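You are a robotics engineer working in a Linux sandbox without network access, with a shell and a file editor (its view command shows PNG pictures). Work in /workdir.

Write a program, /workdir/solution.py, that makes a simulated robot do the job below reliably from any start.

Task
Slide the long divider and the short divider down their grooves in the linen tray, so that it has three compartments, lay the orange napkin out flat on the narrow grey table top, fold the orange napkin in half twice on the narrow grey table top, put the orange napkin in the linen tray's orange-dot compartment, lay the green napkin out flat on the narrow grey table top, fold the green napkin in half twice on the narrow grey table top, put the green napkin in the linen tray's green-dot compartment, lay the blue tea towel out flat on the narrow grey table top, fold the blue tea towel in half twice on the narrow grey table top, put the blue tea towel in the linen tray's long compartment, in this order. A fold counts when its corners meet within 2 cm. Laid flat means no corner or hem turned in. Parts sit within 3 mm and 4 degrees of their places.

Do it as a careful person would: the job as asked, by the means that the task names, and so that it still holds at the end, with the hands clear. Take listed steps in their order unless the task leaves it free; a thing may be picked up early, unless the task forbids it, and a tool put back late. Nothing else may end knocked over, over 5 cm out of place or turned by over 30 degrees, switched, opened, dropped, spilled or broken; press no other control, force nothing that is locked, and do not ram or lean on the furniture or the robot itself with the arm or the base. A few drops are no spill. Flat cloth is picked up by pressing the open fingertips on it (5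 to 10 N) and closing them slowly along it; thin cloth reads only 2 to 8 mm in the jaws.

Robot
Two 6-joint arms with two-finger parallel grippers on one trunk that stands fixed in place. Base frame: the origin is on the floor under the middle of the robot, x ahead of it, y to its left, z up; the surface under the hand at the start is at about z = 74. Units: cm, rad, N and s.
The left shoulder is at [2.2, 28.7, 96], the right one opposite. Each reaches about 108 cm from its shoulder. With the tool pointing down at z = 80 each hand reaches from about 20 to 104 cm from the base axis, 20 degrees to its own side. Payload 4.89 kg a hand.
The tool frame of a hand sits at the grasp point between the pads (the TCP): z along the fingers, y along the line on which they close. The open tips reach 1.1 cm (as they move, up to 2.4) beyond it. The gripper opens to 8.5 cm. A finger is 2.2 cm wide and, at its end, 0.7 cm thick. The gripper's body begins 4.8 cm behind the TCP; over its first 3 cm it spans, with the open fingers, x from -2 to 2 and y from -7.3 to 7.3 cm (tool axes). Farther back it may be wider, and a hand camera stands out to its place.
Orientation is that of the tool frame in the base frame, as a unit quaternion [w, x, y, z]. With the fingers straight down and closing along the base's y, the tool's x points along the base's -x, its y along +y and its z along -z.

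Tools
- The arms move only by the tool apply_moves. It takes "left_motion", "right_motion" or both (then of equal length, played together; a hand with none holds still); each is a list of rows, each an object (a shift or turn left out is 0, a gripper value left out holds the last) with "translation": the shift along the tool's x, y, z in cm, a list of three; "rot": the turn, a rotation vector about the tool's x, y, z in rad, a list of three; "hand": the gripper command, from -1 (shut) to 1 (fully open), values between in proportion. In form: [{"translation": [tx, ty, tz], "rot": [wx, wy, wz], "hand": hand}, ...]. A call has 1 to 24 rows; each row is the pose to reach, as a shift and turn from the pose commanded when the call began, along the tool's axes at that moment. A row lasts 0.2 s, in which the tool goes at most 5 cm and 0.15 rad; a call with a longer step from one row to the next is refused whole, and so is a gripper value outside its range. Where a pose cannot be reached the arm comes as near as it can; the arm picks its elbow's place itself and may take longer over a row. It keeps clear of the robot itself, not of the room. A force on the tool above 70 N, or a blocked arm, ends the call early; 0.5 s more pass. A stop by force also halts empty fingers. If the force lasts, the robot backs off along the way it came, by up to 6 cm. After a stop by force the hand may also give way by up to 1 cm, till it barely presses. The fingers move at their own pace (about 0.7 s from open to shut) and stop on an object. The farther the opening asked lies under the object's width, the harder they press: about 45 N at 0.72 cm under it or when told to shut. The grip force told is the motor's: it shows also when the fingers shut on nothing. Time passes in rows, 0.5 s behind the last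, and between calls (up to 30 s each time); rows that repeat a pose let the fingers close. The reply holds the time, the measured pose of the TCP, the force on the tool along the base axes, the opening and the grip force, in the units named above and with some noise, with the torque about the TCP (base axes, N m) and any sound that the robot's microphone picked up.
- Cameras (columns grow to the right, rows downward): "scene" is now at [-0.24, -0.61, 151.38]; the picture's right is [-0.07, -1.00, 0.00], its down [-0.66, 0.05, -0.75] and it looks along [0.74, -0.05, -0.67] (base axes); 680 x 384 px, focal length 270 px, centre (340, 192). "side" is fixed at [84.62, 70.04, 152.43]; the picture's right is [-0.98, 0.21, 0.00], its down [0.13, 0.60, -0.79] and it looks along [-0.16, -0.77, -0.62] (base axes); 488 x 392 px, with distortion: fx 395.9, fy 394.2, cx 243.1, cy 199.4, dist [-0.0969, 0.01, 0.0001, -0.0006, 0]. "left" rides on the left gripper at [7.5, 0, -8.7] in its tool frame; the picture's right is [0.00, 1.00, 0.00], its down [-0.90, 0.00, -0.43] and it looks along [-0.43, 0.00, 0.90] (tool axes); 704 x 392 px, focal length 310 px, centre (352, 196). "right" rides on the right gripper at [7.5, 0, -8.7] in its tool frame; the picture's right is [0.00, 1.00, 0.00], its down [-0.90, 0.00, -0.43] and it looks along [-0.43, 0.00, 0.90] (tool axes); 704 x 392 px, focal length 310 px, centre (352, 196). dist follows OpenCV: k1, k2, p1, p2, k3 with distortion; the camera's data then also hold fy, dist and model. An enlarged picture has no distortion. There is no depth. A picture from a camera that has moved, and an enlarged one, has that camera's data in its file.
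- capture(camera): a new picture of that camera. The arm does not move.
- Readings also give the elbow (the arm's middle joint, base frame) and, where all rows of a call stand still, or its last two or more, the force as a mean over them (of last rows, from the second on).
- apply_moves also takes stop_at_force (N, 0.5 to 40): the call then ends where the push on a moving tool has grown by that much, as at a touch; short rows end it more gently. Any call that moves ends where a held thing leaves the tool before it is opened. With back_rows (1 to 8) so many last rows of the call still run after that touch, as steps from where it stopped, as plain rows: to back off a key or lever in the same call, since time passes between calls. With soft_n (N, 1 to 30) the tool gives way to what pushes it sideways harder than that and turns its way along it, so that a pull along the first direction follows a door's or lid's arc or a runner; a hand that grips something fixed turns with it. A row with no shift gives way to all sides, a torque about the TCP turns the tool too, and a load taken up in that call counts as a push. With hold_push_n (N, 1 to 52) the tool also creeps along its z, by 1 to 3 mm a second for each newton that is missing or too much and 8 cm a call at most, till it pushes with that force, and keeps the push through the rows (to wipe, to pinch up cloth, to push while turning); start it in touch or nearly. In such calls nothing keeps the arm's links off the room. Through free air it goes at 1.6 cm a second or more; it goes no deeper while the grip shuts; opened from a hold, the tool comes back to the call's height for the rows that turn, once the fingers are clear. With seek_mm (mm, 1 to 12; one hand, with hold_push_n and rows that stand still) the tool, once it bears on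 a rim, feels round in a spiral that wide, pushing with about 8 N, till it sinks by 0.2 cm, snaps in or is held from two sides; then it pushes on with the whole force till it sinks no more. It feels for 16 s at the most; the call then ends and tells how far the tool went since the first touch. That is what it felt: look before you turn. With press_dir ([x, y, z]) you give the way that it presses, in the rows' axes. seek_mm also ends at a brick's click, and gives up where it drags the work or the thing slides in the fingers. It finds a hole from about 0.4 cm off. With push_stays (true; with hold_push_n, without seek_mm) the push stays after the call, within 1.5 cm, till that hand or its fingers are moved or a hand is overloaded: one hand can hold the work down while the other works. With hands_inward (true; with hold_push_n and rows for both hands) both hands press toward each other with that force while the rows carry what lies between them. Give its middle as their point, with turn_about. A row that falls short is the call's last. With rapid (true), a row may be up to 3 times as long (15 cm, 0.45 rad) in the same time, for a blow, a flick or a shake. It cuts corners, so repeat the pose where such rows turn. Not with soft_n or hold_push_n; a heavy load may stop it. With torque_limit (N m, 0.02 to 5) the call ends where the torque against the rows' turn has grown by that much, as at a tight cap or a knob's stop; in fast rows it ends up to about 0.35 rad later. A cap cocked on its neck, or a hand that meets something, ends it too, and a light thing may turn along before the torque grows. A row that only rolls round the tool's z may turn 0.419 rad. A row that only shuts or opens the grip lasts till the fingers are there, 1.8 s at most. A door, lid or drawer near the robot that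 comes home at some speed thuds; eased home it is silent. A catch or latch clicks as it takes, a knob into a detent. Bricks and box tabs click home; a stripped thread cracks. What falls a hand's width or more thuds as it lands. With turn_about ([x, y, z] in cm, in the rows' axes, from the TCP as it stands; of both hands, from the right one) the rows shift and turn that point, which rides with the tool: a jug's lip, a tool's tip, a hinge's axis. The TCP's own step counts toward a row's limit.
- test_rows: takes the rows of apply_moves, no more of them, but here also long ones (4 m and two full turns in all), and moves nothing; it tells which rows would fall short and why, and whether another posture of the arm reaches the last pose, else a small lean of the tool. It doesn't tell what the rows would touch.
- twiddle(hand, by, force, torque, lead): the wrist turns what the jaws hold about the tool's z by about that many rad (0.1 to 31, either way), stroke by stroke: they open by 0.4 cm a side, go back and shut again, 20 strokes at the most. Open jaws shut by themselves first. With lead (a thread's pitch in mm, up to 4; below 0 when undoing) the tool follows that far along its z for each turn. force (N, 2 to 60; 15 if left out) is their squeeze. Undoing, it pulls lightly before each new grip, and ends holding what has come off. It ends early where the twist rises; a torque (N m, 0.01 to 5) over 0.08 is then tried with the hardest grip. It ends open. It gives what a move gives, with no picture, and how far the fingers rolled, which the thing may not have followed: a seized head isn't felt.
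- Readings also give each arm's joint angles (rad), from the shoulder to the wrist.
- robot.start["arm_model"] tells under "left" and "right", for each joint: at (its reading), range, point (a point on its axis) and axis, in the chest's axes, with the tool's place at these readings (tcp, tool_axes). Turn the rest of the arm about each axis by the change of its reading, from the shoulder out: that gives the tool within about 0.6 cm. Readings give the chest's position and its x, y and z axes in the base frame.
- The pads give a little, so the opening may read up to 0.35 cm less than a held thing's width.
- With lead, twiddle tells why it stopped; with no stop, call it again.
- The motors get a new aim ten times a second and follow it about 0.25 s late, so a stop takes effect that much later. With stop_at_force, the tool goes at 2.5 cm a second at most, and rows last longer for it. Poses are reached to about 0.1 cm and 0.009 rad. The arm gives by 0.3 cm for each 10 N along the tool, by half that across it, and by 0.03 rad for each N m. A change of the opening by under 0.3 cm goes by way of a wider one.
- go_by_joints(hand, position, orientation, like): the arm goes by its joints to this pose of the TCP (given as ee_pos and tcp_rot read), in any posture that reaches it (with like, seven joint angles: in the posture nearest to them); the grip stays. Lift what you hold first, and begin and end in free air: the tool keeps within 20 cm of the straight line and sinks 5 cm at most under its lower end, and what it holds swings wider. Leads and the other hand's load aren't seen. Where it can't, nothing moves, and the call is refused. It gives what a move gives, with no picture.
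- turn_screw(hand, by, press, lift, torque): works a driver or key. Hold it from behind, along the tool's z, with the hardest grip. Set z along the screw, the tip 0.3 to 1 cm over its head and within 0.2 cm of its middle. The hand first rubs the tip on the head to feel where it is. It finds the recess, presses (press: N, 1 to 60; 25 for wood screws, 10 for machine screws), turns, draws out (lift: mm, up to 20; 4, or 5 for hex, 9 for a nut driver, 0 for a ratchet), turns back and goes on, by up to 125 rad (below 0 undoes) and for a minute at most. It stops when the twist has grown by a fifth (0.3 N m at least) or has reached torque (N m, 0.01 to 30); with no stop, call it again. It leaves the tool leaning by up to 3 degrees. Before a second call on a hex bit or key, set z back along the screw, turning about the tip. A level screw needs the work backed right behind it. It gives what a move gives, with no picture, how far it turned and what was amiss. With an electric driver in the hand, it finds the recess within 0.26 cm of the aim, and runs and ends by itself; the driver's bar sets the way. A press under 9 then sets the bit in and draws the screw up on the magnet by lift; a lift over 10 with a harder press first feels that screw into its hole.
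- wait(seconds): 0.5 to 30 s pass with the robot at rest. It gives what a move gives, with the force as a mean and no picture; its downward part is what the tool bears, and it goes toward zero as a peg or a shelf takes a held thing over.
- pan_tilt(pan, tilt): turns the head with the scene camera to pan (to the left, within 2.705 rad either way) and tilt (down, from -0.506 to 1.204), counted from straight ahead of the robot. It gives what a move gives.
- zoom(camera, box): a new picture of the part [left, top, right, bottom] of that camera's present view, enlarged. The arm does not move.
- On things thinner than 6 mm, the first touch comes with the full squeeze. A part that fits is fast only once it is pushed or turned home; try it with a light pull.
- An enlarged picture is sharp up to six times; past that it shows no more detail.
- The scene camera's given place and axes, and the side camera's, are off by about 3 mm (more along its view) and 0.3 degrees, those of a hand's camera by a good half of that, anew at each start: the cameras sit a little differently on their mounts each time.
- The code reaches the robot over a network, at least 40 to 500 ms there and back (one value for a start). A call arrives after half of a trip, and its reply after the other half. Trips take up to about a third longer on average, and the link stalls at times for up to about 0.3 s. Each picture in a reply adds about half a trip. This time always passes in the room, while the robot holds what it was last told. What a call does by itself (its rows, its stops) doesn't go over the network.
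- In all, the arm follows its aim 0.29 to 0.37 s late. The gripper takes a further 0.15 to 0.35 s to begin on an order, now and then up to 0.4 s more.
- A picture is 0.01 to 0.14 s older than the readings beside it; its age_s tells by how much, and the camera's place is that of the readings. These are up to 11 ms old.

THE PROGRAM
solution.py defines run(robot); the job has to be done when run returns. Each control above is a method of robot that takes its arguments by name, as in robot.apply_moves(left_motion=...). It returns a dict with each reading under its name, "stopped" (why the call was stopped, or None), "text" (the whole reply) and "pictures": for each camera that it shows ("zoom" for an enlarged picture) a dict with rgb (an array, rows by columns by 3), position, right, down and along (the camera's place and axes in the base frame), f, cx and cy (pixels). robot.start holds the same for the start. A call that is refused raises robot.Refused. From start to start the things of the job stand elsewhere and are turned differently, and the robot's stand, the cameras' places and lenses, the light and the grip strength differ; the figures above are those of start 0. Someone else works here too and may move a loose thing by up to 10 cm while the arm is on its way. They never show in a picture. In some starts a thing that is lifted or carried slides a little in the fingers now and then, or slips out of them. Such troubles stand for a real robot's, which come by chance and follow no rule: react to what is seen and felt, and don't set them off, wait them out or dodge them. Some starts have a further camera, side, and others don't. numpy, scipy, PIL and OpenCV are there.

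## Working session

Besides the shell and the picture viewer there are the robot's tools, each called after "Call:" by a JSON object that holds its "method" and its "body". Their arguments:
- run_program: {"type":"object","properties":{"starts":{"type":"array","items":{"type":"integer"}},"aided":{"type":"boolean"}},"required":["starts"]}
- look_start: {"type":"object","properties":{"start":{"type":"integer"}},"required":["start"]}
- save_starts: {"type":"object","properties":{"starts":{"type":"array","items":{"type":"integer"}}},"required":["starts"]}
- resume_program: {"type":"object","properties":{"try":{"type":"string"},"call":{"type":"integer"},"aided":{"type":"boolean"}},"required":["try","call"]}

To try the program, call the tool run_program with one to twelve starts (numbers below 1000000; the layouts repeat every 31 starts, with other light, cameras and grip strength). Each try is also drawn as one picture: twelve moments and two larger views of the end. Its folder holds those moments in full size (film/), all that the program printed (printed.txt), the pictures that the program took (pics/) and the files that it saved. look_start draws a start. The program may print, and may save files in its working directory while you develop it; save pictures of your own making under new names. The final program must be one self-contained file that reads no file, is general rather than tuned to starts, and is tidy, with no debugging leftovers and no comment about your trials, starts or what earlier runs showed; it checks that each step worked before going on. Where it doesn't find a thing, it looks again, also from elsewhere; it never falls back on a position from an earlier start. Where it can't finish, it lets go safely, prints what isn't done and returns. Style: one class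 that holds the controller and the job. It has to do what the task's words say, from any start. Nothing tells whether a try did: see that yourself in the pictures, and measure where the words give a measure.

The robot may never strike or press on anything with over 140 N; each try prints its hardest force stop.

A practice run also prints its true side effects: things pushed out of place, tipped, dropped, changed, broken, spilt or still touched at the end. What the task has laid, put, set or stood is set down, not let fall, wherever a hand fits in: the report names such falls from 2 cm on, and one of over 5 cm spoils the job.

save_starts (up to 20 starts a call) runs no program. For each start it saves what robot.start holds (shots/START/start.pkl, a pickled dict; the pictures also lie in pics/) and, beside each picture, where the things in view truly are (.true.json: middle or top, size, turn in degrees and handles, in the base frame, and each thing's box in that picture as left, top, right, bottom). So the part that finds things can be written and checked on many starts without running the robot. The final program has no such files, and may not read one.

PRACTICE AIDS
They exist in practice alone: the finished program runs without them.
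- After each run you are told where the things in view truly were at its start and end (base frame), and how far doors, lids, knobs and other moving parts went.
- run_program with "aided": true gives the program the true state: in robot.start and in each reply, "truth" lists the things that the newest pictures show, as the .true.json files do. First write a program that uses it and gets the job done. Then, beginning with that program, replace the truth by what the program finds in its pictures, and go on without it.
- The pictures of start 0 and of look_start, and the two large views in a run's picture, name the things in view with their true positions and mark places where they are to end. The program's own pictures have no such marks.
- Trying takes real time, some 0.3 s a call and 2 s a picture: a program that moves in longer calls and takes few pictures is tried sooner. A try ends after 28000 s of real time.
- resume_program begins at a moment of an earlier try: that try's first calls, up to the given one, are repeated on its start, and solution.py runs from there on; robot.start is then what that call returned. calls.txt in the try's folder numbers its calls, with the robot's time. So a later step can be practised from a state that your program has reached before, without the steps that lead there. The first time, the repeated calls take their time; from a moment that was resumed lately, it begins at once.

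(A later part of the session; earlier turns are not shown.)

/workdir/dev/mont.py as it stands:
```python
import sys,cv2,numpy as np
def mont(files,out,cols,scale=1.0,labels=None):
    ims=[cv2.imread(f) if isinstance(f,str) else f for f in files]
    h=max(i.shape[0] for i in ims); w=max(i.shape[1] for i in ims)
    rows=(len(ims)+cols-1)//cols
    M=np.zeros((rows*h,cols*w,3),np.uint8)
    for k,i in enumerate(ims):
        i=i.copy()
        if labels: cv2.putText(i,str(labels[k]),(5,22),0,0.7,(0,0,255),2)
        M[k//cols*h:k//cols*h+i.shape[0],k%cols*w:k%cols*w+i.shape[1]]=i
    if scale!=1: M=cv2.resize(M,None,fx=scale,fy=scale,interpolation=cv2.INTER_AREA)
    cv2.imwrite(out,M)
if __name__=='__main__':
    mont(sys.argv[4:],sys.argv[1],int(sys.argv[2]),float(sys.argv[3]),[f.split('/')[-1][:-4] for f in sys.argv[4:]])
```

Call:
{"method": "run_program", "body": {"starts": [0,1,2,3,4,7,8,10,13,14,16,17], "aided": true}}

```text
start 0: the program ran to its end; ended at 83 s after 40 calls; force stops 0; side effects: green napkin on the floor; picture: runs/005_start0/film.png
truly, at the start (base frame, cm): linen tray middle [81.7, -57.0, 76.5], turned -89.0 degrees; long divider middle [66.7, -13.8, 76.9], turned 1.0 degrees; short divider middle [70.4, -13.7, 76.9], turned 1.0 degrees; orange napkin middle [85.6, -17.9, 76.0]; narrow grey table top top [83.3, -27.0, 74.0], turned -90.0 degrees; linen tray's orange-dot compartment top [90.5, -47.4, 74.6], turned -89.0 degrees; green napkin middle [74.5, 22.8, 75.8]; linen tray's green-dot compartment top [72.6, -47.7, 74.6], turned -89.0 degrees; blue tea towel middle [88.2, 5.3, 76.0]; linen tray's long compartment top [81.9, -66.1, 74.6], turned -89.0 degrees; divider stand middle [68.7, -13.7, 74.8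], turned 1.0 degrees
truly, at the end (base frame, cm): linen tray middle [81.7, -57.0, 76.5], turned -89.0 degrees; long divider middle [66.7, -13.8, 76.9], turned 1.0 degrees; short divider middle [70.4, -13.7, 76.9], turned 1.0 degrees; orange napkin middle [66.4, 18.3, 75.4]; narrow grey table top top [83.3, -27.0, 74.0], turned -90.0 degrees; linen tray's orange-dot compartment top [90.5, -47.4, 74.6], turned -89.0 degrees; green napkin middle [46.6, 43.4, 1.2]; linen tray's green-dot compartment top [72.6, -47.7, 74.6], turned -89.0 degrees; blue tea towel middle [85.9, 6.9, 75.8]; linen tray's long compartment top [81.9, -66.1, 74.6], turned -89.0 degrees; divider stand middle [68.7, -13.7, 74.8], turned 1.0 degrees

start 1: the program ran to its end; ended at 66 s after 36 calls; force stops 3, the hardest at 91 N; side effects: green napkin on the floor; picture: runs/005_start1/film.png
truly, at the start (base frame, cm): linen tray middle [83.5, -62.6, 76.5], turned 96.0 degrees; long divider middle [67.0, -8.7, 76.9], turned -1.0 degrees; short divider middle [70.7, -8.8, 76.9], turned -1.0 degrees; orange napkin middle [81.4, -20.6, 75.9]; narrow grey table top top [83.3, -27.0, 74.0], turned -90.0 degrees; linen tray's orange-dot compartment top [75.5, -72.9, 74.6], turned 96.0 degrees; green napkin middle [74.5, 22.8, 75.8]; linen tray's green-dot compartment top [93.3, -71.1, 74.6], turned 96.0 degrees; blue tea towel middle [88.2, 5.3, 76.0]; linen tray's long compartment top [82.6, -53.6, 74.6], turned 96.0 degrees; divider stand middle [69.0, -8.8, 74.8], turned -1.0 degrees; door middle [5.0, -97.2, 99.9], turned to 0.0 degrees (shut 0.0, open 100.0)
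truly, at the end (base frame, cm): linen tray middle [83.5, -62.6, 76.5], turned 96.0 degrees; long divider middle [67.0, -8.7, 76.9], turned -1.0 degrees; short divider middle [70.7, -8.8, 76.9], turned -1.0 degrees; orange napkin middle [81.4, -20.6, 75.9]; narrow grey table top top [83.3, -27.0, 74.0], turned -90.0 degrees; linen tray's orange-dot compartment top [75.5, -72.9, 74.6], turned 96.0 degrees; green napkin middle [69.0, 47.8, 1.5]; linen tray's green-dot compartment top [93.3, -71.1, 74.6], turned 96.0 degrees; blue tea towel middle [85.9, 8.6, 76.9]; linen tray's long compartment top [82.6, -53.6, 74.6], turned 96.0 degrees
truly, parts that move: door turns from 0 (shut) to 100 (open) degrees: 0 at the start, 0 to 0 on the way, 0 at the end

start 2: the program ran to its end; ended at 83 s after 36 calls; force stops 0; side effects: blue towel on the floor; green napkin on the floor; picture: runs/005_start2/film.png
truly, at the start (base frame, cm): linen tray middle [82.7, -57.8, 76.5], turned -90.0 degrees; long divider middle [64.6, -12.7, 76.9], turned 1.0 degrees; short divider middle [68.3, -12.6, 76.9], turned 1.0 degrees; orange napkin middle [83.9, -18.2, 75.7]; narrow grey table top top [83.3, -27.0, 74.0], turned -90.0 degrees; linen tray's orange-dot compartment top [91.6, -48.3, 74.6], turned -90.0 degrees; green napkin middle [74.5, 22.8, 75.8]; linen tray's green-dot compartment top [73.7, -48.4, 74.6], turned -90.0 degrees; blue tea towel middle [88.2, 5.3, 76.0]; linen tray's long compartment top [82.7, -66.8, 74.6], turned -90.0 degrees; divider stand middle [66.6, -12.7, 74.8], turned 1.0 degrees
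truly, at the end (base frame, cm): linen tray middle [82.7, -57.8, 76.5], turned -90.0 degrees; long divider middle [65.9, -12.2, 76.9], turned 19.0 degrees; short divider middle [69.5, -11.3, 76.9], turned 19.0 degrees; orange napkin middle [83.9, -18.2, 75.7]; narrow grey table top top [83.3, -27.0, 74.0], turned -90.0 degrees; linen tray's orange-dot compartment top [91.6, -48.3, 74.6], turned -90.0 degrees; green napkin middle [41.0, 43.6, 1.4]; linen tray's green-dot compartment top [73.7, -48.4, 74.6], turned -90.0 degrees; blue tea towel middle [59.3, 45.8, 2.2]; linen tray's long compartment top [82.7, -66.8, 74.6], turned -90.0 degrees; divider stand middle [67.9, -11.6, 74.8], turned 19.0 degrees

start 3: the program ran to its end; ended at 75 s after 35 calls; force stops 0; side effects: green napkin on the floor; orange napkin on the floor; picture: runs/005_start3/film.png
truly, at the start (base frame, cm): linen tray middle [82.7, -62.4, 76.5], turned 81.0 degrees; long divider middle [70.4, -7.8, 76.9], turned -5.0 degrees; short divider middle [74.1, -8.1, 76.9], turned -5.0 degrees; orange napkin middle [82.8, -18.2, 76.0]; narrow grey table top top [83.3, -27.0, 74.0], turned -90.0 degrees; linen tray's orange-dot compartment top [72.4, -70.3, 74.6], turned 81.0 degrees; green napkin middle [74.5, 22.8, 75.8]; linen tray's green-dot compartment top [90.1, -73.1, 74.6], turned 81.0 degrees; blue tea towel middle [88.2, 5.3, 76.0]; linen tray's long compartment top [84.1, -53.4, 74.6], turned 81.0 degrees; divider stand middle [72.4, -8.0, 74.8], turned -5.0 degrees
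truly, at the end (base frame, cm): linen tray middle [82.7, -62.4, 76.5], turned 81.0 degrees; long divider middle [70.4, -7.8, 76.9], turned -5.0 degrees; short divider middle [74.1, -8.1, 76.9], turned -5.0 degrees; orange napkin middle [52.8, -30.8, 0.7]; narrow grey table top top [83.3, -27.0, 74.0], turned -90.0 degrees; linen tray's orange-dot compartment top [72.4, -70.3, 74.6], turned 81.0 degrees; green napkin middle [44.4, 38.5, 0.7]; linen tray's green-dot compartment top [90.1, -73.1, 74.6], turned 81.0 degrees; blue tea towel middle [87.4, 6.2, 76.8]; linen tray's long compartment top [84.1, -53.4, 74.6], turned 81.0 degrees; divider stand middle [72.4, -8.0, 74.8], turned -5.0 degrees

start 4: the program ran to its end; ended at 60 s after 31 calls; force stops 0; side effects: none; picture: runs/005_start4/film.png
truly, at the start (base frame, cm): linen tray middle [81.3, -57.6, 76.5], turned -89.0 degrees; long divider middle [66.3, -10.3, 76.9], turned -13.0 degrees; short divider middle [69.9, -11.1, 76.9], turned -13.0 degrees; orange napkin middle [87.8, -17.8, 76.0]; narrow grey table top top [83.3, -27.0, 74.0], turned -90.0 degrees; linen tray's orange-dot compartment top [90.1, -48.0, 74.6], turned -89.0 degrees; green napkin middle [74.5, 22.8, 75.8]; linen tray's green-dot compartment top [72.2, -48.2, 74.6], turned -89.0 degrees; blue tea towel middle [88.2, 5.3, 76.0]; linen tray's long compartment top [81.4, -66.6, 74.6], turned -89.0 degrees; divider stand middle [68.3, -10.7, 74.8], turned -13.0 degrees
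truly, at the end (base frame, cm): linen tray middle [81.3, -57.6, 76.5], turned -89.0 degrees; long divider middle [66.3, -10.3, 76.9], turned -13.0 degrees; short divider middle [69.9, -11.1, 76.9], turned -13.0 degrees; orange napkin middle [87.8, -17.8, 76.0]; narrow grey table top top [83.3, -27.0, 74.0], turned -90.0 degrees; linen tray's orange-dot compartment top [90.1, -48.0, 74.6], turned -89.0 degrees; green napkin middle [82.4, 22.8, 75.8]; linen tray's green-dot compartment top [72.2, -48.2, 74.6], turned -89.0 degrees; blue tea towel middle [87.1, 9.6, 76.2]; linen tray's long compartment top [81.4, -66.6, 74.6], turned -89.0 degrees; divider stand middle [68.3, -10.7, 74.8], turned -13.0 degrees

start 7: the program ran to its end; ended at 77 s after 31 calls; force stops 1, the hardest at 70 N; side effects: green napkin on the floor; picture: runs/005_start7/film.png
truly, at the start (base frame, cm): linen tray middle [81.9, -59.8, 76.5], turned -86.0 degrees; long divider middle [69.3, -10.2, 76.9], turned -4.0 degrees; short divider middle [73.0, -10.4, 76.9], turned -4.0 degrees; orange napkin middle [80.6, -20.8, 75.9]; narrow grey table top top [83.3, -27.0, 74.0], turned -90.0 degrees; linen tray's orange-dot compartment top [90.1, -49.8, 74.6], turned -86.0 degrees; green napkin middle [74.5, 22.8, 75.8]; linen tray's green-dot compartment top [72.3, -51.0, 74.6], turned -86.0 degrees; blue tea towel middle [88.2, 5.3, 76.0]; linen tray's long compartment top [82.5, -68.9, 74.6], turned -86.0 degrees; divider stand middle [71.3, -10.3, 74.8], turned -4.0 degrees; door middle [5.0, -97.2, 99.9], turned to 0.0 degrees (shut 0.0, open 100.0)
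truly, at the end (base frame, cm): linen tray middle [81.9, -59.8, 76.5], turned -86.0 degrees; long divider middle [73.3, -5.5, 76.9], turned -5.0 degrees; short divider middle [77.0, -6.7, 76.9], turned -5.0 degrees; orange napkin middle [80.9, -20.1, 75.9]; narrow grey table top top [83.3, -27.0, 74.0], turned -90.0 degrees; linen tray's orange-dot compartment top [90.1, -49.8, 74.6], turned -86.0 degrees; green napkin middle [47.1, 45.5, 0.8]; linen tray's green-dot compartment top [72.3, -51.0, 74.6], turned -86.0 degrees; blue tea towel middle [81.1, 20.7, 75.8]; linen tray's long compartment top [82.5, -68.9, 74.6], turned -86.0 degrees; divider stand middle [75.3, -6.4, 74.8], turned -5.0 degrees
truly, parts that move: door turns from 0 (shut) to 100 (open) degrees: 0 at the start, 0 to 0 on the way, 0 at the end

start 8: the program ran to its end; ended at 98 s after 40 calls; force stops 0; side effects: green napkin on the floor; picture: runs/005_start8/film.png
truly, at the start (base frame, cm): linen tray middle [81.3, -58.1, 76.5], turned -91.0 degrees; long divider middle [67.2, -8.1, 76.9], turned 15.0 degrees; short divider middle [70.8, -7.2, 76.9], turned 15.0 degrees; orange napkin middle [87.3, -16.0, 76.0]; narrow grey table top top [83.3, -27.0, 74.0], turned -90.0 degrees; linen tray's orange-dot compartment top [90.4, -48.8, 74.6], turned -91.0 degrees; green napkin middle [74.5, 22.8, 75.8]; linen tray's green-dot compartment top [72.5, -48.6, 74.6], turned -91.0 degrees; blue tea towel middle [88.2, 5.3, 76.0]; linen tray's long compartment top [81.2, -67.2, 74.6], turned -91.0 degrees; divider stand middle [69.1, -7.6, 74.8], turned 15.0 degrees
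truly, at the end (base frame, cm): linen tray middle [81.3, -58.1, 76.5], turned -91.0 degrees; long divider middle [67.2, -8.1, 76.9], turned 15.0 degrees; short divider middle [70.8, -7.2, 76.9], turned 15.0 degrees; orange napkin middle [64.5, 21.4, 74.0]; narrow grey table top top [83.3, -27.0, 74.0], turned -90.0 degrees; linen tray's orange-dot compartment top [90.4, -48.8, 74.6], turned -91.0 degrees; green napkin middle [45.7, 39.5, 1.0]; linen tray's green-dot compartment top [72.5, -48.6, 74.6], turned -91.0 degrees; blue tea towel middle [84.4, 9.2, 76.3]; linen tray's long compartment top [81.2, -67.2, 74.6], turned -91.0 degrees

start 10: the program ran to its end; ended at 69 s after 36 calls; force stops 0; side effects: none; picture: runs/005_start10/film.png
truly, at the start (base frame, cm): linen tray middle [83.2, -55.7, 76.5], turned 92.0 degrees; long divider middle [65.7, -9.3, 76.9], turned -3.0 degrees; short divider middle [69.4, -9.5, 76.9], turned -3.0 degrees; orange napkin middle [87.9, -16.7, 75.9]; narrow grey table top top [83.3, -27.0, 74.0], turned -90.0 degrees; linen tray's orange-dot compartment top [74.6, -65.5, 74.6], turned 92.0 degrees; green napkin middle [74.5, 22.8, 75.8]; linen tray's green-dot compartment top [92.5, -64.8, 74.6], turned 92.0 degrees; blue tea towel middle [88.2, 5.3, 76.0]; linen tray's long compartment top [82.8, -46.7, 74.6], turned 92.0 degrees; divider stand middle [67.7, -9.4, 74.8], turned -3.0 degrees
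truly, at the end (base frame, cm): linen tray middle [83.2, -55.7, 76.5], turned 92.0 degrees; long divider middle [65.7, -9.3, 76.9], turned -3.0 degrees; short divider middle [69.4, -9.5, 76.9], turned -3.0 degrees; orange napkin middle [87.9, -16.7, 75.9]; narrow grey table top top [83.3, -27.0, 74.0], turned -90.0 degrees; linen tray's orange-dot compartment top [74.6, -65.5, 74.6], turned 92.0 degrees; green napkin middle [68.4, 21.3, 74.3]; linen tray's green-dot compartment top [92.5, -64.8, 74.6], turned 92.0 degrees; blue tea towel middle [86.9, 7.6, 76.4]; linen tray's long compartment top [82.8, -46.7, 74.6], turned 92.0 degrees; divider stand middle [67.7, -9.4, 74.8], turned -3.0 degrees

start 13: the program ran to its end; ended at 78 s after 36 calls; force stops 0; side effects: blue towel on the floor; green napkin on the floor; picture: runs/005_start13/film.png
truly, at the start (base frame, cm): linen tray middle [82.3, -59.2, 76.5], turned -91.0 degrees; long divider middle [68.9, -8.9, 76.9], turned -12.0 degrees; short divider middle [72.5, -9.6, 76.9], turned -12.0 degrees; orange napkin middle [90.7, -20.1, 75.9]; narrow grey table top top [83.3, -27.0, 74.0], turned -90.0 degrees; linen tray's orange-dot compartment top [91.4, -49.9, 74.6], turned -91.0 degrees; green napkin middle [74.5, 22.8, 75.8]; linen tray's green-dot compartment top [73.5, -49.6, 74.6], turned -91.0 degrees; blue tea towel middle [88.2, 5.3, 76.0]; linen tray's long compartment top [82.1, -68.3, 74.6], turned -91.0 degrees; divider stand middle [70.8, -9.3, 74.8], turned -12.0 degrees
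truly, at the end (base frame, cm): linen tray middle [82.3, -59.2, 76.5], turned -91.0 degrees; long divider middle [72.7, -6.2, 76.9], turned -16.0 degrees; short divider middle [76.0, -7.7, 76.9], turned -16.0 degrees; orange napkin middle [90.7, -20.1, 75.9]; narrow grey table top top [83.3, -27.0, 74.0], turned -90.0 degrees; linen tray's orange-dot compartment top [91.4, -49.9, 74.6], turned -91.0 degrees; green napkin middle [46.9, 40.3, 1.2]; linen tray's green-dot compartment top [73.5, -49.6, 74.6], turned -91.0 degrees; blue tea towel middle [64.2, 47.2, 1.7]; linen tray's long compartment top [82.1, -68.3, 74.6], turned -91.0 degrees; divider stand middle [74.5, -7.1, 74.8], turned -16.0 degrees

start 14: the program ran to its end; ended at 80 s after 34 calls; force stops 0; side effects: green napkin on the floor; picture: runs/005_start14/film.png
truly, at the start (base frame, cm): linen tray middle [83.1, -60.2, 76.5], turned -174.0 degrees; long divider middle [66.5, -19.1, 76.9], turned -7.0 degrees; short divider middle [70.2, -19.6, 76.9], turned -7.0 degrees; orange napkin middle [82.4, -20.7, 75.9]; narrow grey table top top [83.3, -27.0, 74.0], turned -90.0 degrees; linen tray's orange-dot compartment top [93.4, -68.1, 74.6], turned -174.0 degrees; green napkin middle [74.5, 22.8, 75.8]; linen tray's green-dot compartment top [91.7, -50.3, 74.6], turned -174.0 degrees; blue tea towel middle [88.2, 5.3, 76.0]; linen tray's long compartment top [74.1, -61.1, 74.6], turned -174.0 degrees; divider stand middle [68.5, -19.4, 74.8], turned -7.0 degrees
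truly, at the end (base frame, cm): linen tray middle [83.1, -60.2, 76.5], turned -174.0 degrees; long divider middle [66.5, -19.1, 76.9], turned -7.0 degrees; short divider middle [70.1, -19.6, 76.9], turned -7.0 degrees; orange napkin middle [77.7, -5.7, 76.2]; narrow grey table top top [83.3, -27.0, 74.0], turned -90.0 degrees; linen tray's orange-dot compartment top [93.4, -68.1, 74.6], turned -174.0 degrees; green napkin middle [44.8, 40.7, 1.2]; linen tray's green-dot compartment top [91.7, -50.3, 74.6], turned -174.0 degrees; blue tea towel middle [85.5, 7.5, 77.1]; linen tray's long compartment top [74.1, -61.1, 74.6], turned -174.0 degrees; divider stand middle [68.5, -19.4, 74.8], turned -7.0 degrees

start 16: the program ran to its end; ended at 71 s after 31 calls; force stops 0; side effects: none; picture: runs/005_start16/film.png
truly, at the start (base frame, cm): linen tray middle [82.5, -59.1, 76.5], turned -94.0 degrees; long divider middle [66.5, -14.3, 76.9], turned -2.0 degrees; short divider middle [70.2, -14.4, 76.9], turned -2.0 degrees; orange napkin middle [83.2, -17.8, 75.9]; narrow grey table top top [83.3, -27.0, 74.0], turned -90.0 degrees; linen tray's orange-dot compartment top [92.0, -50.2, 74.6], turned -94.0 degrees; green napkin middle [74.5, 22.8, 75.8]; linen tray's green-dot compartment top [74.1, -49.1, 74.6], turned -94.0 degrees; blue tea towel middle [88.2, 5.3, 76.0]; linen tray's long compartment top [81.9, -68.1, 74.6], turned -94.0 degrees; divider stand middle [68.5, -14.3, 74.8], turned -2.0 degrees
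truly, at the end (base frame, cm): linen tray middle [82.5, -59.1, 76.5], turned -94.0 degrees; long divider middle [66.5, -14.3, 76.9], turned -2.0 degrees; short divider middle [70.2, -14.4, 76.9], turned -2.0 degrees; orange napkin middle [83.2, -17.8, 75.9]; narrow grey table top top [83.3, -27.0, 74.0], turned -90.0 degrees; linen tray's orange-dot compartment top [92.0, -50.2, 74.6], turned -94.0 degrees; green napkin middle [82.8, 12.6, 78.1]; linen tray's green-dot compartment top [74.1, -49.1, 74.6], turned -94.0 degrees; blue tea towel middle [85.4, 8.2, 76.4]; linen tray's long compartment top [81.9, -68.1, 74.6], turned -94.0 degrees; divider stand middle [68.5, -14.3, 74.8], turned -2.0 degrees

start 17: the program ran to its end; ended at 54 s after 31 calls; force stops 2, the hardest at 70 N; side effects: green napkin on the floor; picture: runs/005_start17/film.png
truly, at the start (base frame, cm): linen tray middle [81.8, -58.0, 76.5], turned -87.0 degrees; long divider middle [64.6, -15.4, 76.9], turned 6.0 degrees; short divider middle [68.3, -15.1, 76.9], turned 6.0 degrees; orange napkin middle [86.5, -22.8, 76.0]; narrow grey table top top [83.3, -27.0, 74.0], turned -90.0 degrees; linen tray's orange-dot compartment top [90.2, -48.1, 74.6], turned -87.0 degrees; green napkin middle [74.5, 22.8, 75.8]; linen tray's green-dot compartment top [72.4, -49.0, 74.6], turned -87.0 degrees; blue tea towel middle [88.2, 5.3, 76.0]; linen tray's long compartment top [82.2, -67.0, 74.6], turned -87.0 degrees; divider stand middle [66.6, -15.2, 74.8], turned 6.0 degrees
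truly, at the end (base frame, cm): linen tray middle [81.8, -58.0, 76.5], turned -87.0 degrees; long divider middle [74.9, -5.3, 76.9], turned 9.0 degrees; short divider middle [78.5, -4.9, 76.9], turned 9.0 degrees; orange napkin middle [86.5, -22.8, 76.0]; narrow grey table top top [83.3, -27.0, 74.0], turned -90.0 degrees; linen tray's orange-dot compartment top [90.2, -48.1, 74.6], turned -87.0 degrees; green napkin middle [45.6, 45.9, 0.8]; linen tray's green-dot compartment top [72.4, -49.0, 74.6], turned -87.0 degrees; blue tea towel middle [73.8, 24.1, 76.6]; linen tray's long compartment top [82.2, -67.0, 74.6], turned -87.0 degrees; divider stand middle [76.9, -5.1, 74.8], turned 9.0 degrees
```

```bash
cd /workdir; ls runs; ls runs/005_start0; for s in 0 1 2; do cut -c1-220 runs/005_start$s/log.txt; done; tail -qn1 runs/005_*/log.txt
```

```text
003_start0
004_start1
004_start11
004_start3
004_start9
005_start0
005_start1
005_start10
005_start13
005_start14
005_start16
005_start17
005_start2
005_start3
005_start4
005_start7
005_start8
calls.txt
film
film.png
log.txt
p001_hang0.jpg
p001_hang0.json
p002_low_pre.jpg
p002_low_pre.json
p003_low_post.jpg
p003_low_post.json
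p004_hang1.jpg
p004_hang1.json
p005_hang1.jpg
p005_hang1.json
p006_hang1.jpg
p006_hang1.json
p007_hang1.jpg
p007_hang1.json
p008_hang1.jpg
p008_hang1.json
p009_hang1.jpg
p009_hang1.json
p010_hang1.jpg
p010_hang1.json
p011_side_pre.jpg
p011_side_pre.json
p012_side_post.jpg
p012_side_post.json
p013_two.jpg
p013_two.json
p014_laid.jpg
p014_laid.json
pics
printed.txt
solution.py
   0.0     0 variant 0 orange napkin True
  10.0    37 pinched left [74.53, 22.86, 76.67] F [0.4, 0.6, 5.9] gap 0.45 gf 7.7
  23.1   107 pinched left [88.24, 5.3, 77.35] F [0.3, -1.9, 12.2] gap 0.61 gf 31.8
  25.6   129    short left 55.19 [45.0, 40.0, 100.0] [38.82, 0.3, 1.0]
  33.9   168 pinched right [85.83, -17.91, 76.62] F [1.9, -0.4, 8.3] gap 0.16 gf 44.6
  37.9   194 [[77.3, 14.5, 108.0], [73.2, 3.8, 108.2], [80.7, 2.4, 110.1], [83.8, 12.2, 113.2]] [75.95, 7.98, 121.74]
  44.8   221 low left [76.29, 14.74, 109.9] F [0.1, 0.1, -0.5] gap 0.19 gf 44.1
  51.9   255    short right 3.16 [49.96, -10.6, 93.03] [29.62, -0.0, 0.89]
  51.9   260 hang [[83.7, 10.3, 116.3], [72.8, 0.7, 103.8], [75.1, -0.6, 104.0], [85.1, 9.2, 116.3]] [76.04, 7.96, 126.03]
  55.1   273 hang [[78.0, 10.5, 116.4], [70.6, 0.5, 102.8], [71.2, -1.0, 103.2], [84.6, 6.6, 115.4]] [75.94, 8.06, 126.01]
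  58.2   286 hang [[79.7, 12.7, 116.6], [69.5, 3.4, 101.0], [71.2, 1.3, 101.2], [84.3, 7.6, 116.2]] [75.96, 7.98, 126.0]
  68.6   321 side right [73.48, 5.14, 104.26] F [-0.4, -0.3, -0.1] gap 0.22 gf 44.7
  73.1   349 two [[104.3, 26.7, 89.4], [96.0, 29.6, 98.8], [98.4, 9.1, 96.8], [104.0, 7.8, 93.3]]
  73.1   349 two left [95.86, 29.62, 100.48] F [-0.4, 1.1, -0.1] gap 0.19 gf 44.5
  73.1   349 two right [96.12, 10.23, 100.5] F [-1.3, 0.4, 0.4] gap 0.14 gf 44.6
  82.5   375 laid [[61.6, 28.9, 76.6], [58.9, 10.8, 73.2], [71.9, 7.4, 74.1], [75.7, 25.9, 74.1]]
   0.0     0 variant 1 green napkin True
   7.5    35 pinched left [88.22, 5.35, 77.16] F [0.7, -2.4, 8.6] gap 0.79 gf 18.2
   9.9    59    short left 55.55 [45.0, 40.0, 100.0] [38.82, 0.3, 1.0]
  18.1    98 pinched left [74.43, 22.94, 76.62] F [-2.0, -0.4, 5.6] gap 0.0 gf 26.3
  19.3   103    stopped stopped in row 3 (left hand): the held thing left the tool; the commanded pose is now the measured one
  19.3   104 [[80.8, 35.0, 74.1], [63.6, 24.6, 74.1], [71.3, 11.5, 74.1], [84.2, 19.3, 74.1]] [74.59, 23.07, 80.65]
  23.5   108    stopped stopped in row 15 (right hand): the arm was blocked (hand on the other arm); the commanded pose is now the measured one
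  24.8   113    stopped stopped in row 2 (right hand): the arm was blocked (hand on the other arm); the commanded pose is now the measured one
  24.8   113 low right [71.21, 23.51, 81.71] F [0.3, -1.1, -1.8] gap 7.08 gf 1.0
  26.4   118    stopped stopped in row 4 (left hand): the force on the tool passed its limit at 70 N (the readings are from after the stop) (hand on the other arm); the comma
  27.8   122    stopped stopped in row 5 (left hand): the force on the tool passed its limit at 91 N (the readings are from after the stop) (hand on the other arm); the comma
  27.8   124 hang [[80.9, 35.0, 74.1], [63.6, 24.6, 74.1], [71.3, 11.5, 74.1], [84.2, 19.3, 74.1]] [70.28, 20.22, 91.73]
  29.7   126    stopped stopped in row 4 (right hand): the force on the tool passed its limit at 81 N (the readings are from after the stop) (hand on the other arm); the comm
  29.7   128 hang [[80.9, 35.0, 74.1], [63.6, 24.6, 74.1], [71.3, 11.5, 74.1], [84.2, 19.3, 74.1]] [70.75, 18.47, 96.15]
  33.6   134 hang [[80.9, 35.0, 74.1], [63.6, 24.6, 74.1], [71.3, 11.5, 74.1], [84.2, 19.3, 74.1]] [76.31, 7.92, 125.71]
  40.3   142    short left 2.35 [50.78, 27.73, 79.1] [24.72, 0.2, 0.86]
  47.5   163    short left 1.22 [63.5, 23.88, 74.68] [39.07, 0.11, 0.95]
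  47.5   163 side left [63.05, 23.54, 75.76] F [-11.4, -7.4, 23.4] gap 0.26 gf 5.1
  51.4   178    short left 1.83 [80.0, 44.91, 134.82] [67.26, 0.53, 0.84]
  53.9   187    short right 2.68 [96.0, -6.41, 133.82] [83.6, -0.09, 0.99]
  53.9   189 two [[101.2, 53.7, 105.7], [91.9, 49.9, 109.9], [102.1, 38.8, 109.4], [105.2, 43.5, 104.8]]
  53.9   189 two left [95.86, 46.06, 133.55] F [0.4, 0.6, -0.7] gap 0.26 gf 5.4
  53.9   189 two right [93.34, -6.16, 134.03] F [-0.1, 0.4, -0.3] gap 7.32 gf 0.1
  65.5   215 laid [[59.1, 52.4, 0.2], [60.1, 42.3, 0.8], [78.5, 45.0, 0.1], [81.8, 49.0, 0.1]]
   0.0     0 variant 2 blue tea towel True
   7.6    24 pinched left [74.65, 22.95, 76.68] F [0.1, -0.9, 6.6] gap 0.24 gf 20.8
  25.4   116 pinched left [88.53, 5.37, 76.77] F [1.2, -1.6, 7.5] gap 0.51 gf 5.8
  27.3   133    short left 36.18 [76.0, 8.0, 132.0] [64.77, 0.13, 0.98]
  27.3   136 [[87.6, 14.8, 76.6], [79.7, 3.0, 79.5], [84.6, -1.7, 78.2], [95.4, 6.0, 75.7]] [88.1, 5.79, 97.97]
  32.9   164    stopped stopped in row 2 (right hand): the arm was blocked (forearm on something outside); the commanded pose is now the measured one
  32.9   164 low right [83.37, -0.29, 82.93] F [0.4, -0.2, 0.9] gap 7.01 gf 0.1
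  43.0   201 hang [[70.4, 32.1, 75.6], [65.9, 18.3, 75.1], [80.5, 12.5, 76.6], [86.5, 17.6, 75.3]] [75.84, 7.67, 140.16]
  46.8   207 hang [[70.4, 32.1, 75.6], [65.9, 18.3, 75.1], [80.5, 12.5, 76.6], [86.5, 17.6, 75.3]] [76.16, 8.36, 139.88]
  50.6   212 hang [[70.4, 32.1, 75.6], [65.9, 18.3, 75.1], [80.5, 12.5, 76.6], [86.5, 17.6, 75.3]] [75.94, 8.02, 140.07]
  58.2   219    short left 21.03 [53.59, 22.65, 80.1] [27.85, 0.16, 0.9]
  63.5   234 side left [65.94, 17.92, 75.97] F [1.6, 0.3, 11.4] gap 0.69 gf 21.0
  70.1   275    short left 5.31 [96.0, 45.68, 144.12] [85.54, 0.46, 0.87]
  70.1   275    short right 7.59 [96.0, -17.68, 144.12] [86.79, -0.18, 0.97]
  70.1   277 two [[83.3, 49.8, 107.2], [84.7, 43.3, 107.5], [93.8, 40.6, 141.1], [97.4, 47.4, 102.4]]
  70.1   277 two left [90.71, 45.23, 144.31] F [-0.5, 0.6, 0.6] gap 0.18 gf 20.7
  70.1   277 two right [88.46, -16.98, 144.65] F [-0.2, 1.3, -0.1] gap 7.01 gf 0.1
  82.3   310 laid [[68.5, 49.2, 2.5], [43.5, 46.6, 5.6], [43.9, 43.0, 3.4], [68.8, 38.9, 0.5]]
  82.5   375 laid [[61.6, 28.9, 76.6], [58.9, 10.8, 73.2], [71.9, 7.4, 74.1], [75.7, 25.9, 74.1]]
  65.5   215 laid [[59.1, 52.4, 0.2], [60.1, 42.3, 0.8], [78.5, 45.0, 0.1], [81.8, 49.0, 0.1]]
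  68.4   272 laid [[71.9, 38.6, 74.1], [57.2, 29.8, 73.3], [60.9, 8.5, 74.8], [86.2, 15.3, 74.1]]
  77.2   291 laid [[61.3, 62.0, 0.8], [52.1, 58.4, 0.1], [67.7, 37.8, 0.2], [78.7, 38.3, 0.3]]
  78.8   261 dragged [[83.9, -0.7, 74.6], [67.3, -5.6, 75.5], [68.5, -12.0, 80.3], [84.8, -11.1, 75.2]]
  69.0   356 dragged [[87.4, 22.9, 74.1], [72.0, 17.3, 74.7], [81.8, 0.7, 77.6], [92.7, 5.4, 80.2]]
  53.6   201 dragged [[71.4, 32.9, 74.1], [63.8, 23.7, 74.1], [77.3, 14.4, 76.9], [83.7, 21.3, 74.8]]
  82.3   310 laid [[68.5, 49.2, 2.5], [43.5, 46.6, 5.6], [43.9, 43.0, 3.4], [68.8, 38.9, 0.5]]
  74.8   310 dragged [[51.2, -18.0, 0.7], [40.0, -29.5, 0.1], [51.8, -39.3, 1.6], [67.2, -31.8, 1.0]]
  59.3   273 dragged [[86.3, 31.0, 75.5], [73.7, 27.1, 75.6], [78.2, 14.1, 75.5], [89.0, 18.5, 74.6]]
  75.2   254 dragged [[91.9, 26.9, 74.7], [71.6, 31.8, 74.6], [79.8, 9.3, 75.3], [95.1, 15.2, 74.1]]
  97.0   436 laid [[60.8, 32.4, 75.9], [58.6, 11.4, 73.4], [61.4, 5.4, 74.1], [81.7, 22.6, 74.6]]
```

```bash
cd /workdir; python3 dev/mont.py dev/m1.png 4 0.7 runs/005_start0/p0*.jpg; python3 dev/mont.py dev/m2.png 4 0.7 runs/005_start10/p0*.jpg; cut -c1-200 runs/005_start10/log.txt
```

```text
   0.0     0 variant 7 green napkin True
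   7.2    35 pinched left [88.48, 5.63, 77.0] F [1.9, -0.9, 8.0] gap 0.81 gf 28.8
   9.7    59    short left 55.39 [45.0, 40.0, 100.0] [38.82, 0.3, 1.0]
  19.7   112 pinched left [74.79, 22.86, 76.69] F [0.7, -1.8, 6.1] gap 0.16 gf 1.6
  23.5   122 [[81.5, 35.7, 74.2], [63.6, 24.1, 74.1], [66.1, 13.5, 75.5], [84.4, 20.6, 74.1]] [76.24, 7.91, 121.72]
  30.8   137 low right [63.07, 23.3, 75.9] F [0.8, 0.3, 1.7] gap 0.2 gf 37.0
  38.4   175    short right 8.49 [76.0, 8.0, 126.0] [73.35, -0.14, 0.99]
  38.4   175    short left 7.89 [47.22, 21.98, 93.03] [21.34, 0.0, 0.78]
  38.4   179 hang [[69.4, 7.4, 97.0], [68.4, 6.2, 97.7], [80.7, -2.9, 90.3], [86.8, 4.3, 94.7]] [76.0, 2.61, 119.44]
  41.5   189 hang [[84.9, 11.9, 100.9], [68.8, 8.4, 103.1], [76.5, 1.9, 105.5], [86.3, 10.9, 101.1]] [75.68, 7.91, 125.84]
  44.5   199 hang [[84.0, 15.6, 101.8], [69.9, 7.5, 104.7], [76.5, 0.9, 107.0], [84.6, 4.3, 97.5]] [76.16, 7.97, 126.12]
  55.1   229 side left [71.6, 13.72, 102.86] F [-0.6, -0.3, 0.2] gap 0.15 gf 36.8
  59.1   246 two [[103.8, 33.5, 89.3], [95.4, 30.7, 103.6], [94.9, 9.3, 101.1], [106.8, 18.3, 80.7]]
  59.1   246 two left [96.22, 30.43, 102.13] F [0.1, 0.3, -0.6] gap 0.15 gf 36.5
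  59.1   246 two right [96.01, 9.76, 102.27] F [-0.1, -0.2, 0.4] gap 0.2 gf 36.8
  68.4   272 laid [[71.9, 38.6, 74.1], [57.2, 29.8, 73.3], [60.9, 8.5, 74.8], [86.2, 15.3, 74.1]]
```

View /workdir/dev/m1.png

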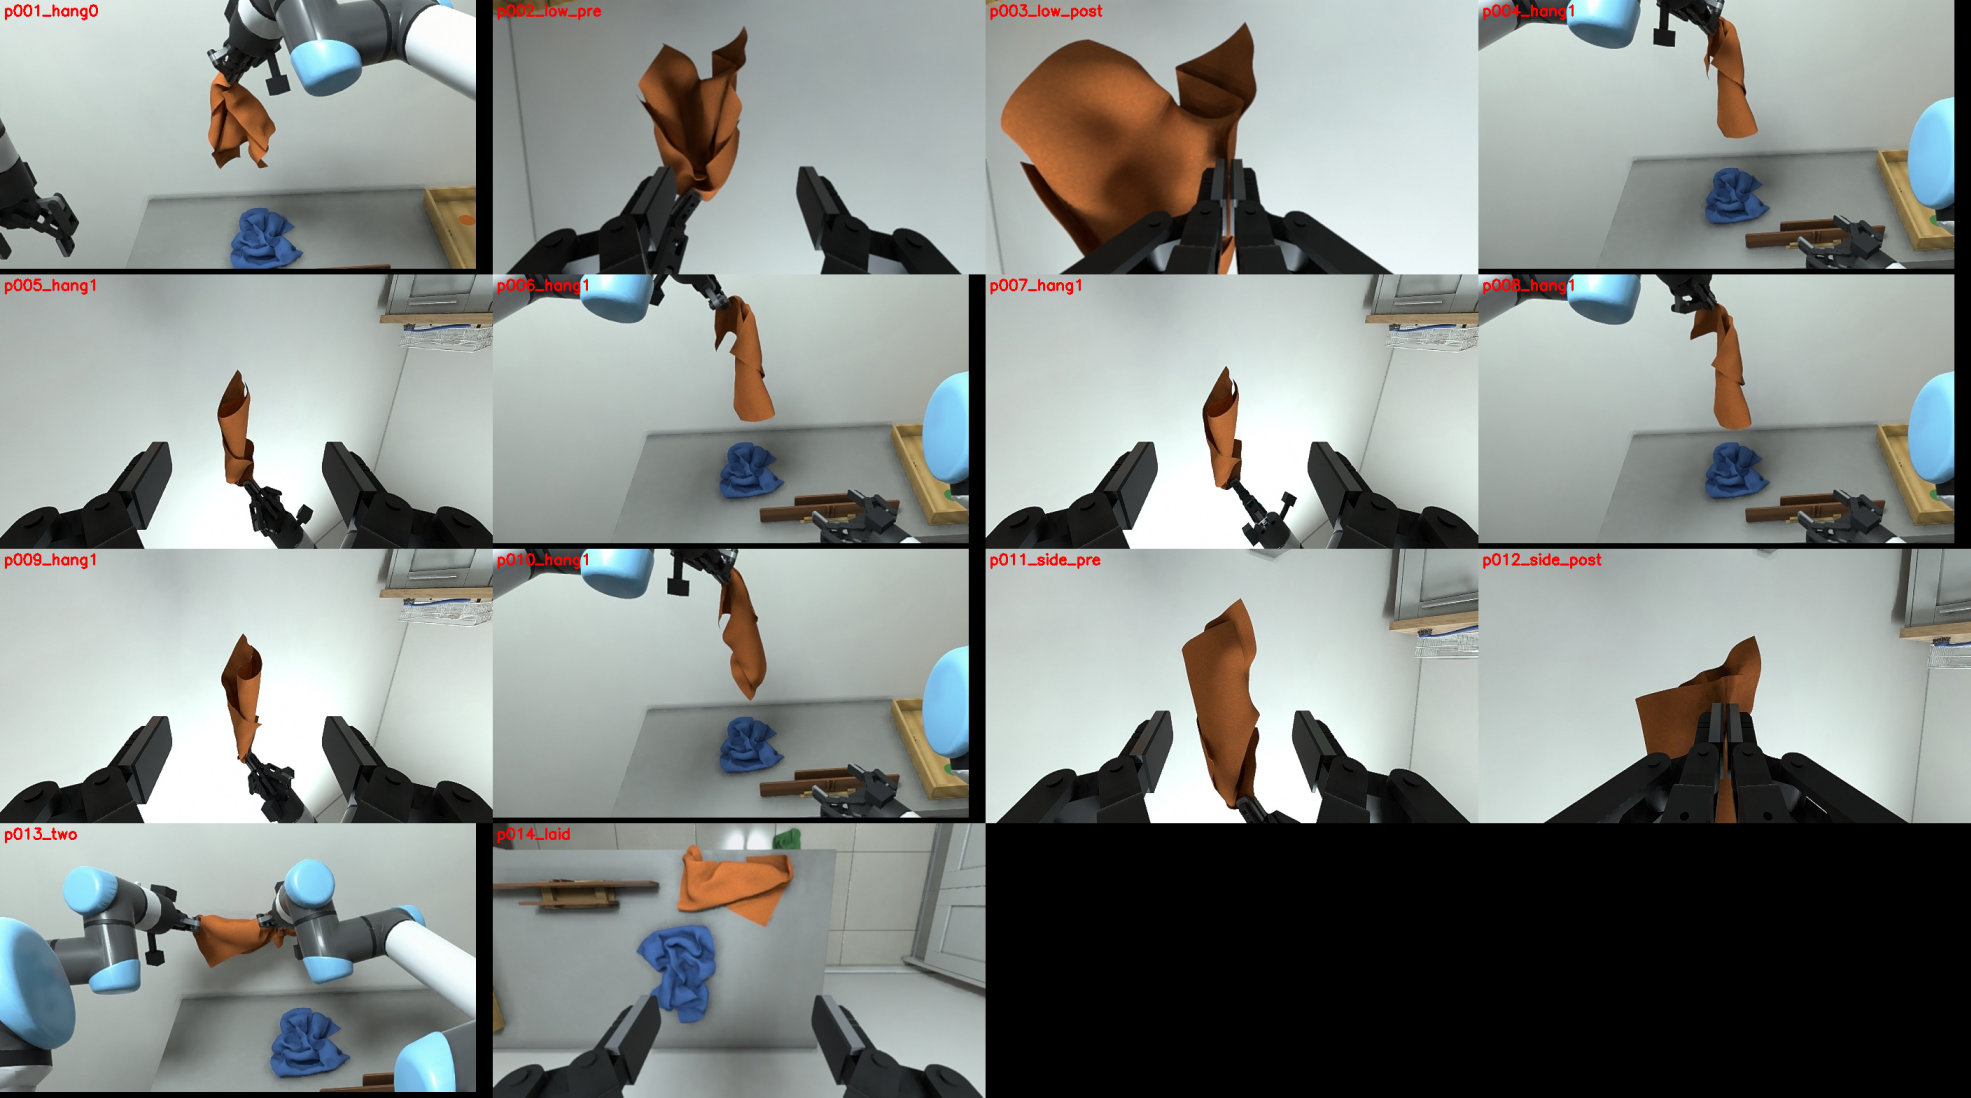

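View /workdir/dev/m2.png

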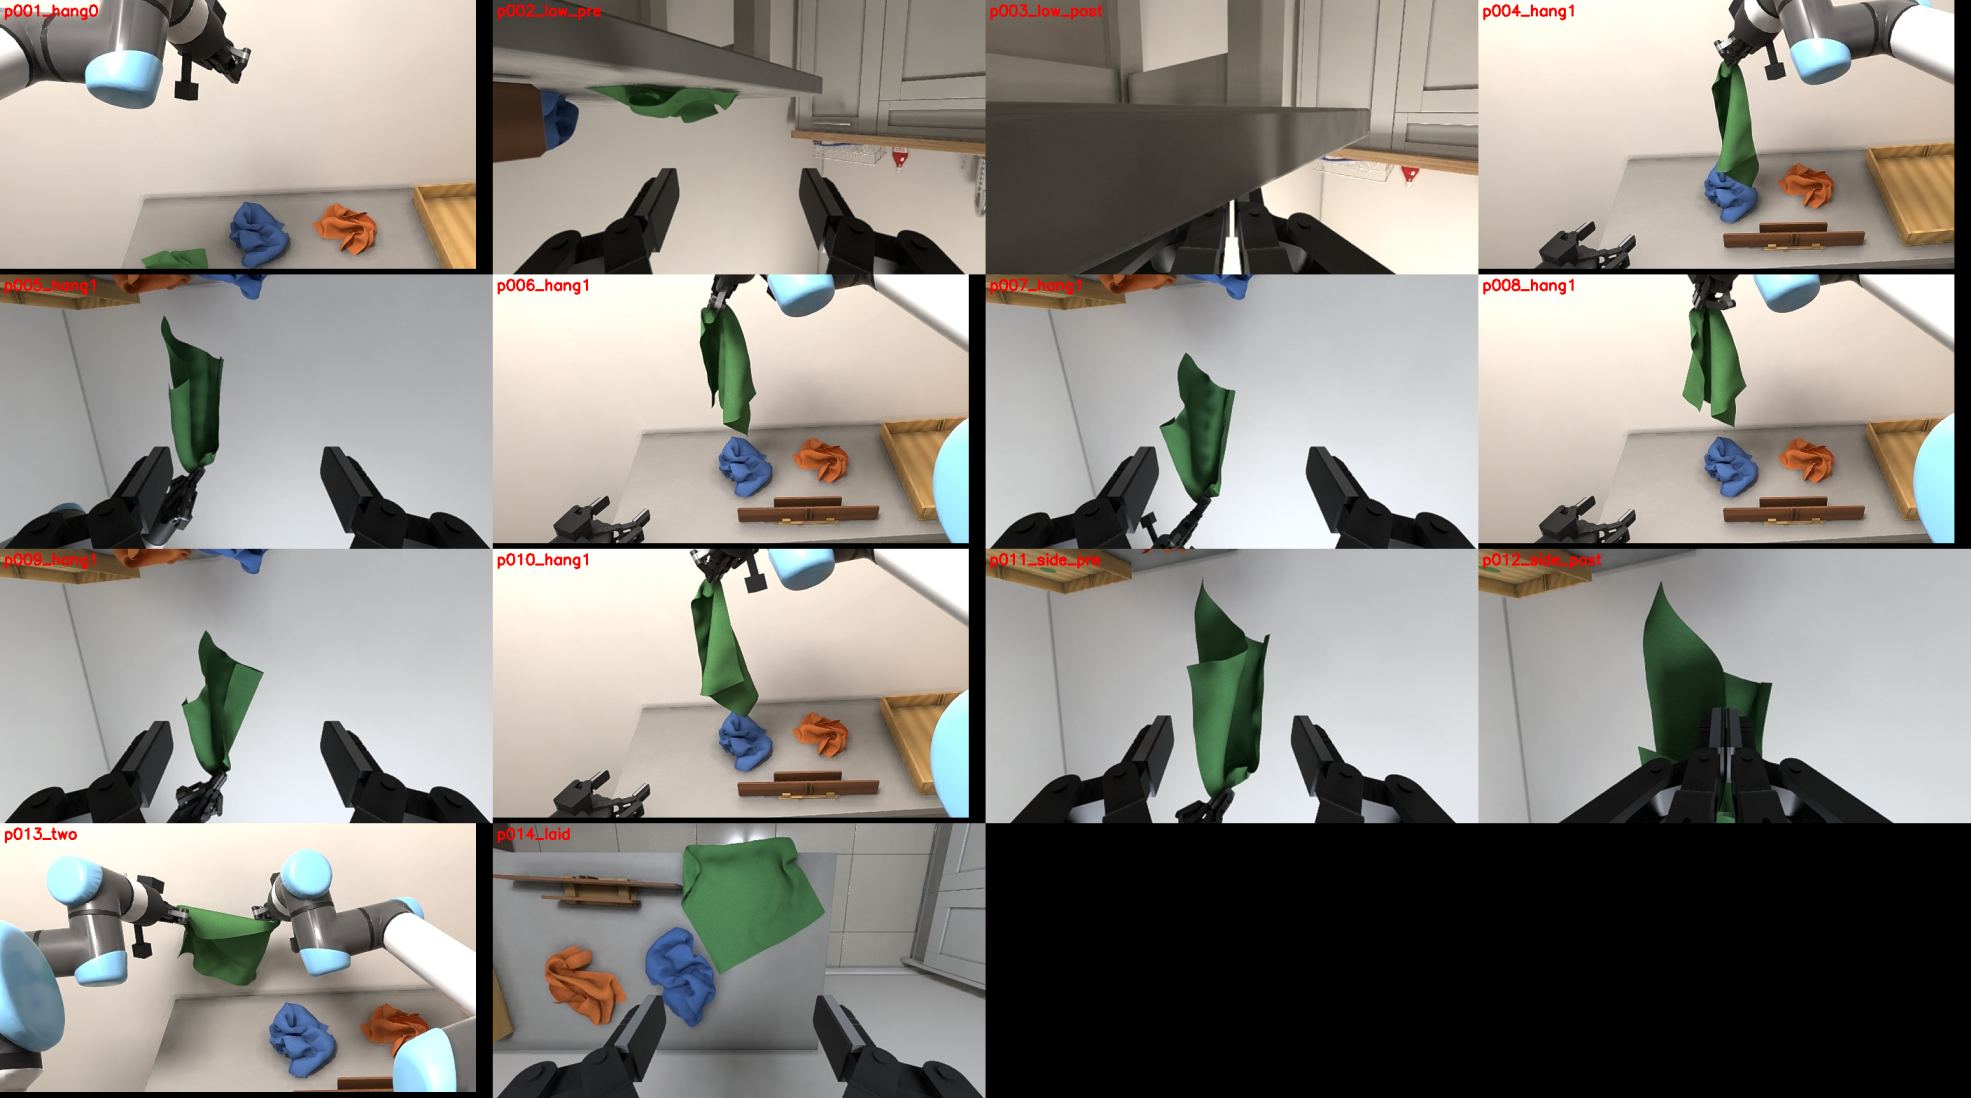

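```bash
cd /workdir; python3 dev/mont.py dev/m1.png 4 0.7 $(for s in 3 4 7 14 16 17; do ls runs/005_start$s/p*dragged.jpg | head -1; done) runs/005_start8/p0{01,04,05,13,14}*.jpg runs/005_start13/p004*.jpg; for s in 3 4 7 8 13 14 16 17; do grep -E "pinched|low|side|left the" runs/005_start$s/log.txt | cut -c1-120; echo; done
```

```text
   7.7    22 pinched left [74.44, 22.8, 76.7] F [-0.5, -1.6, 8.7] gap 1.23 gf 18.0
  21.7    93 pinched left [88.09, 5.33, 76.89] F [1.3, 0.2, 6.9] gap 1.07 gf 19.9
  35.1   168 pinched right [82.93, -18.26, 76.62] F [-1.8, -0.2, 7.1] gap 0.33 gf 5.7
  45.9   223 low left [68.44, 7.9, 113.4] F [0.0, 0.7, 0.4] gap 0.13 gf 20.9
  48.1   236    stopped stopped in row 7 (left hand): the held thing left the tool; the commanded pose is now the measur

   9.0    44 pinched left [88.25, 5.13, 76.89] F [-1.1, 0.7, 8.2] gap 0.81 gf 19.3
  17.4   100 pinched left [74.76, 22.44, 76.68] F [-0.7, -1.3, 7.2] gap 0.14 gf 22.7
  28.4   148 low right [82.64, 1.2, 107.2] F [-1.1, -0.2, 0.4] gap 0.13 gf 22.8

  11.5    45 pinched left [74.21, 22.79, 76.66] F [0.1, 1.0, 5.6] gap 0.32 gf 4.6
  28.7   132 pinched left [88.28, 5.61, 76.82] F [1.9, 0.6, 5.6] gap 0.26 gf 8.2
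  37.6   189 low right [85.05, 6.36, 83.38] F [-1.2, -0.7, 4.7] gap 7.04 gf 0.0

  10.2    39 pinched left [74.8, 22.57, 76.69] F [0.8, -0.5, 5.8] gap 0.65 gf 3.9
  25.2   111 pinched left [88.11, 5.42, 77.13] F [0.3, -1.0, 9.0] gap 0.62 gf 22.9
  39.2   186 pinched right [87.58, -15.96, 76.61] F [-1.4, -0.8, 6.9] gap 0.29 gf 4.4
  52.5   256 low left [84.19, 5.74, 109.87] F [-2.0, -0.3, 0.2] gap 0.21 gf 32.2
  79.9   377 side right [70.79, 1.96, 108.27] F [0.8, -0.4, -0.2] gap 0.14 gf 31.7

   7.1    26 pinched left [74.76, 22.68, 76.72] F [0.4, 3.2, 9.0] gap 0.92 gf 34.0
  23.3   112 pinched left [88.12, 5.24, 77.01] F [-0.1, 1.2, 7.0] gap 0.46 gf 11.7
  30.4   155    stopped stopped in row 2 (right hand): the arm was blocked (forearm on something outside); the commanded
  30.4   155 low right [81.12, -1.28, 81.52] F [0.4, -1.3, 0.0] gap 6.98 gf 0.1
  57.9   216 side left [64.75, 29.29, 76.25] F [-0.6, 0.5, -0.2] gap 0.26 gf 36.1

   8.3    32 pinched left [74.67, 22.84, 76.7] F [0.4, 2.0, 6.1] gap 0.35 gf 13.7
  21.4    92 pinched left [88.19, 5.2, 77.22] F [0.3, -2.2, 7.3] gap 0.45 gf 31.0
  36.3   161 pinched right [82.42, -20.54, 76.58] F [-1.4, 1.2, 9.0] gap 0.45 gf 4.9
  47.4   212 low left [83.64, 15.79, 109.48] F [0.4, 0.0, 0.1] gap 0.03 gf 24.3

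   8.2    38 pinched left [88.2, 5.34, 77.02] F [1.7, -1.8, 8.4] gap 0.78 gf 18.2
  19.0    98 pinched left [74.41, 22.75, 76.68] F [-1.3, 0.4, 6.8] gap 0.16 gf 24.7
  34.9   195 low right [81.92, 12.51, 107.34] F [-0.8, -0.7, 0.2] gap 0.6 gf 9.6

   6.7    20 pinched left [74.59, 22.72, 76.68] F [0.2, -0.8, 6.4] gap 1.23 gf 22.2
  19.1    78 pinched left [88.07, 5.29, 76.99] F [0.9, 0.9, 6.6] gap 0.34 gf 23.2
  25.9   133 low right [87.52, 4.09, 82.52] F [-1.3, -1.2, 2.4] gap 7.04 gf 0.1
```

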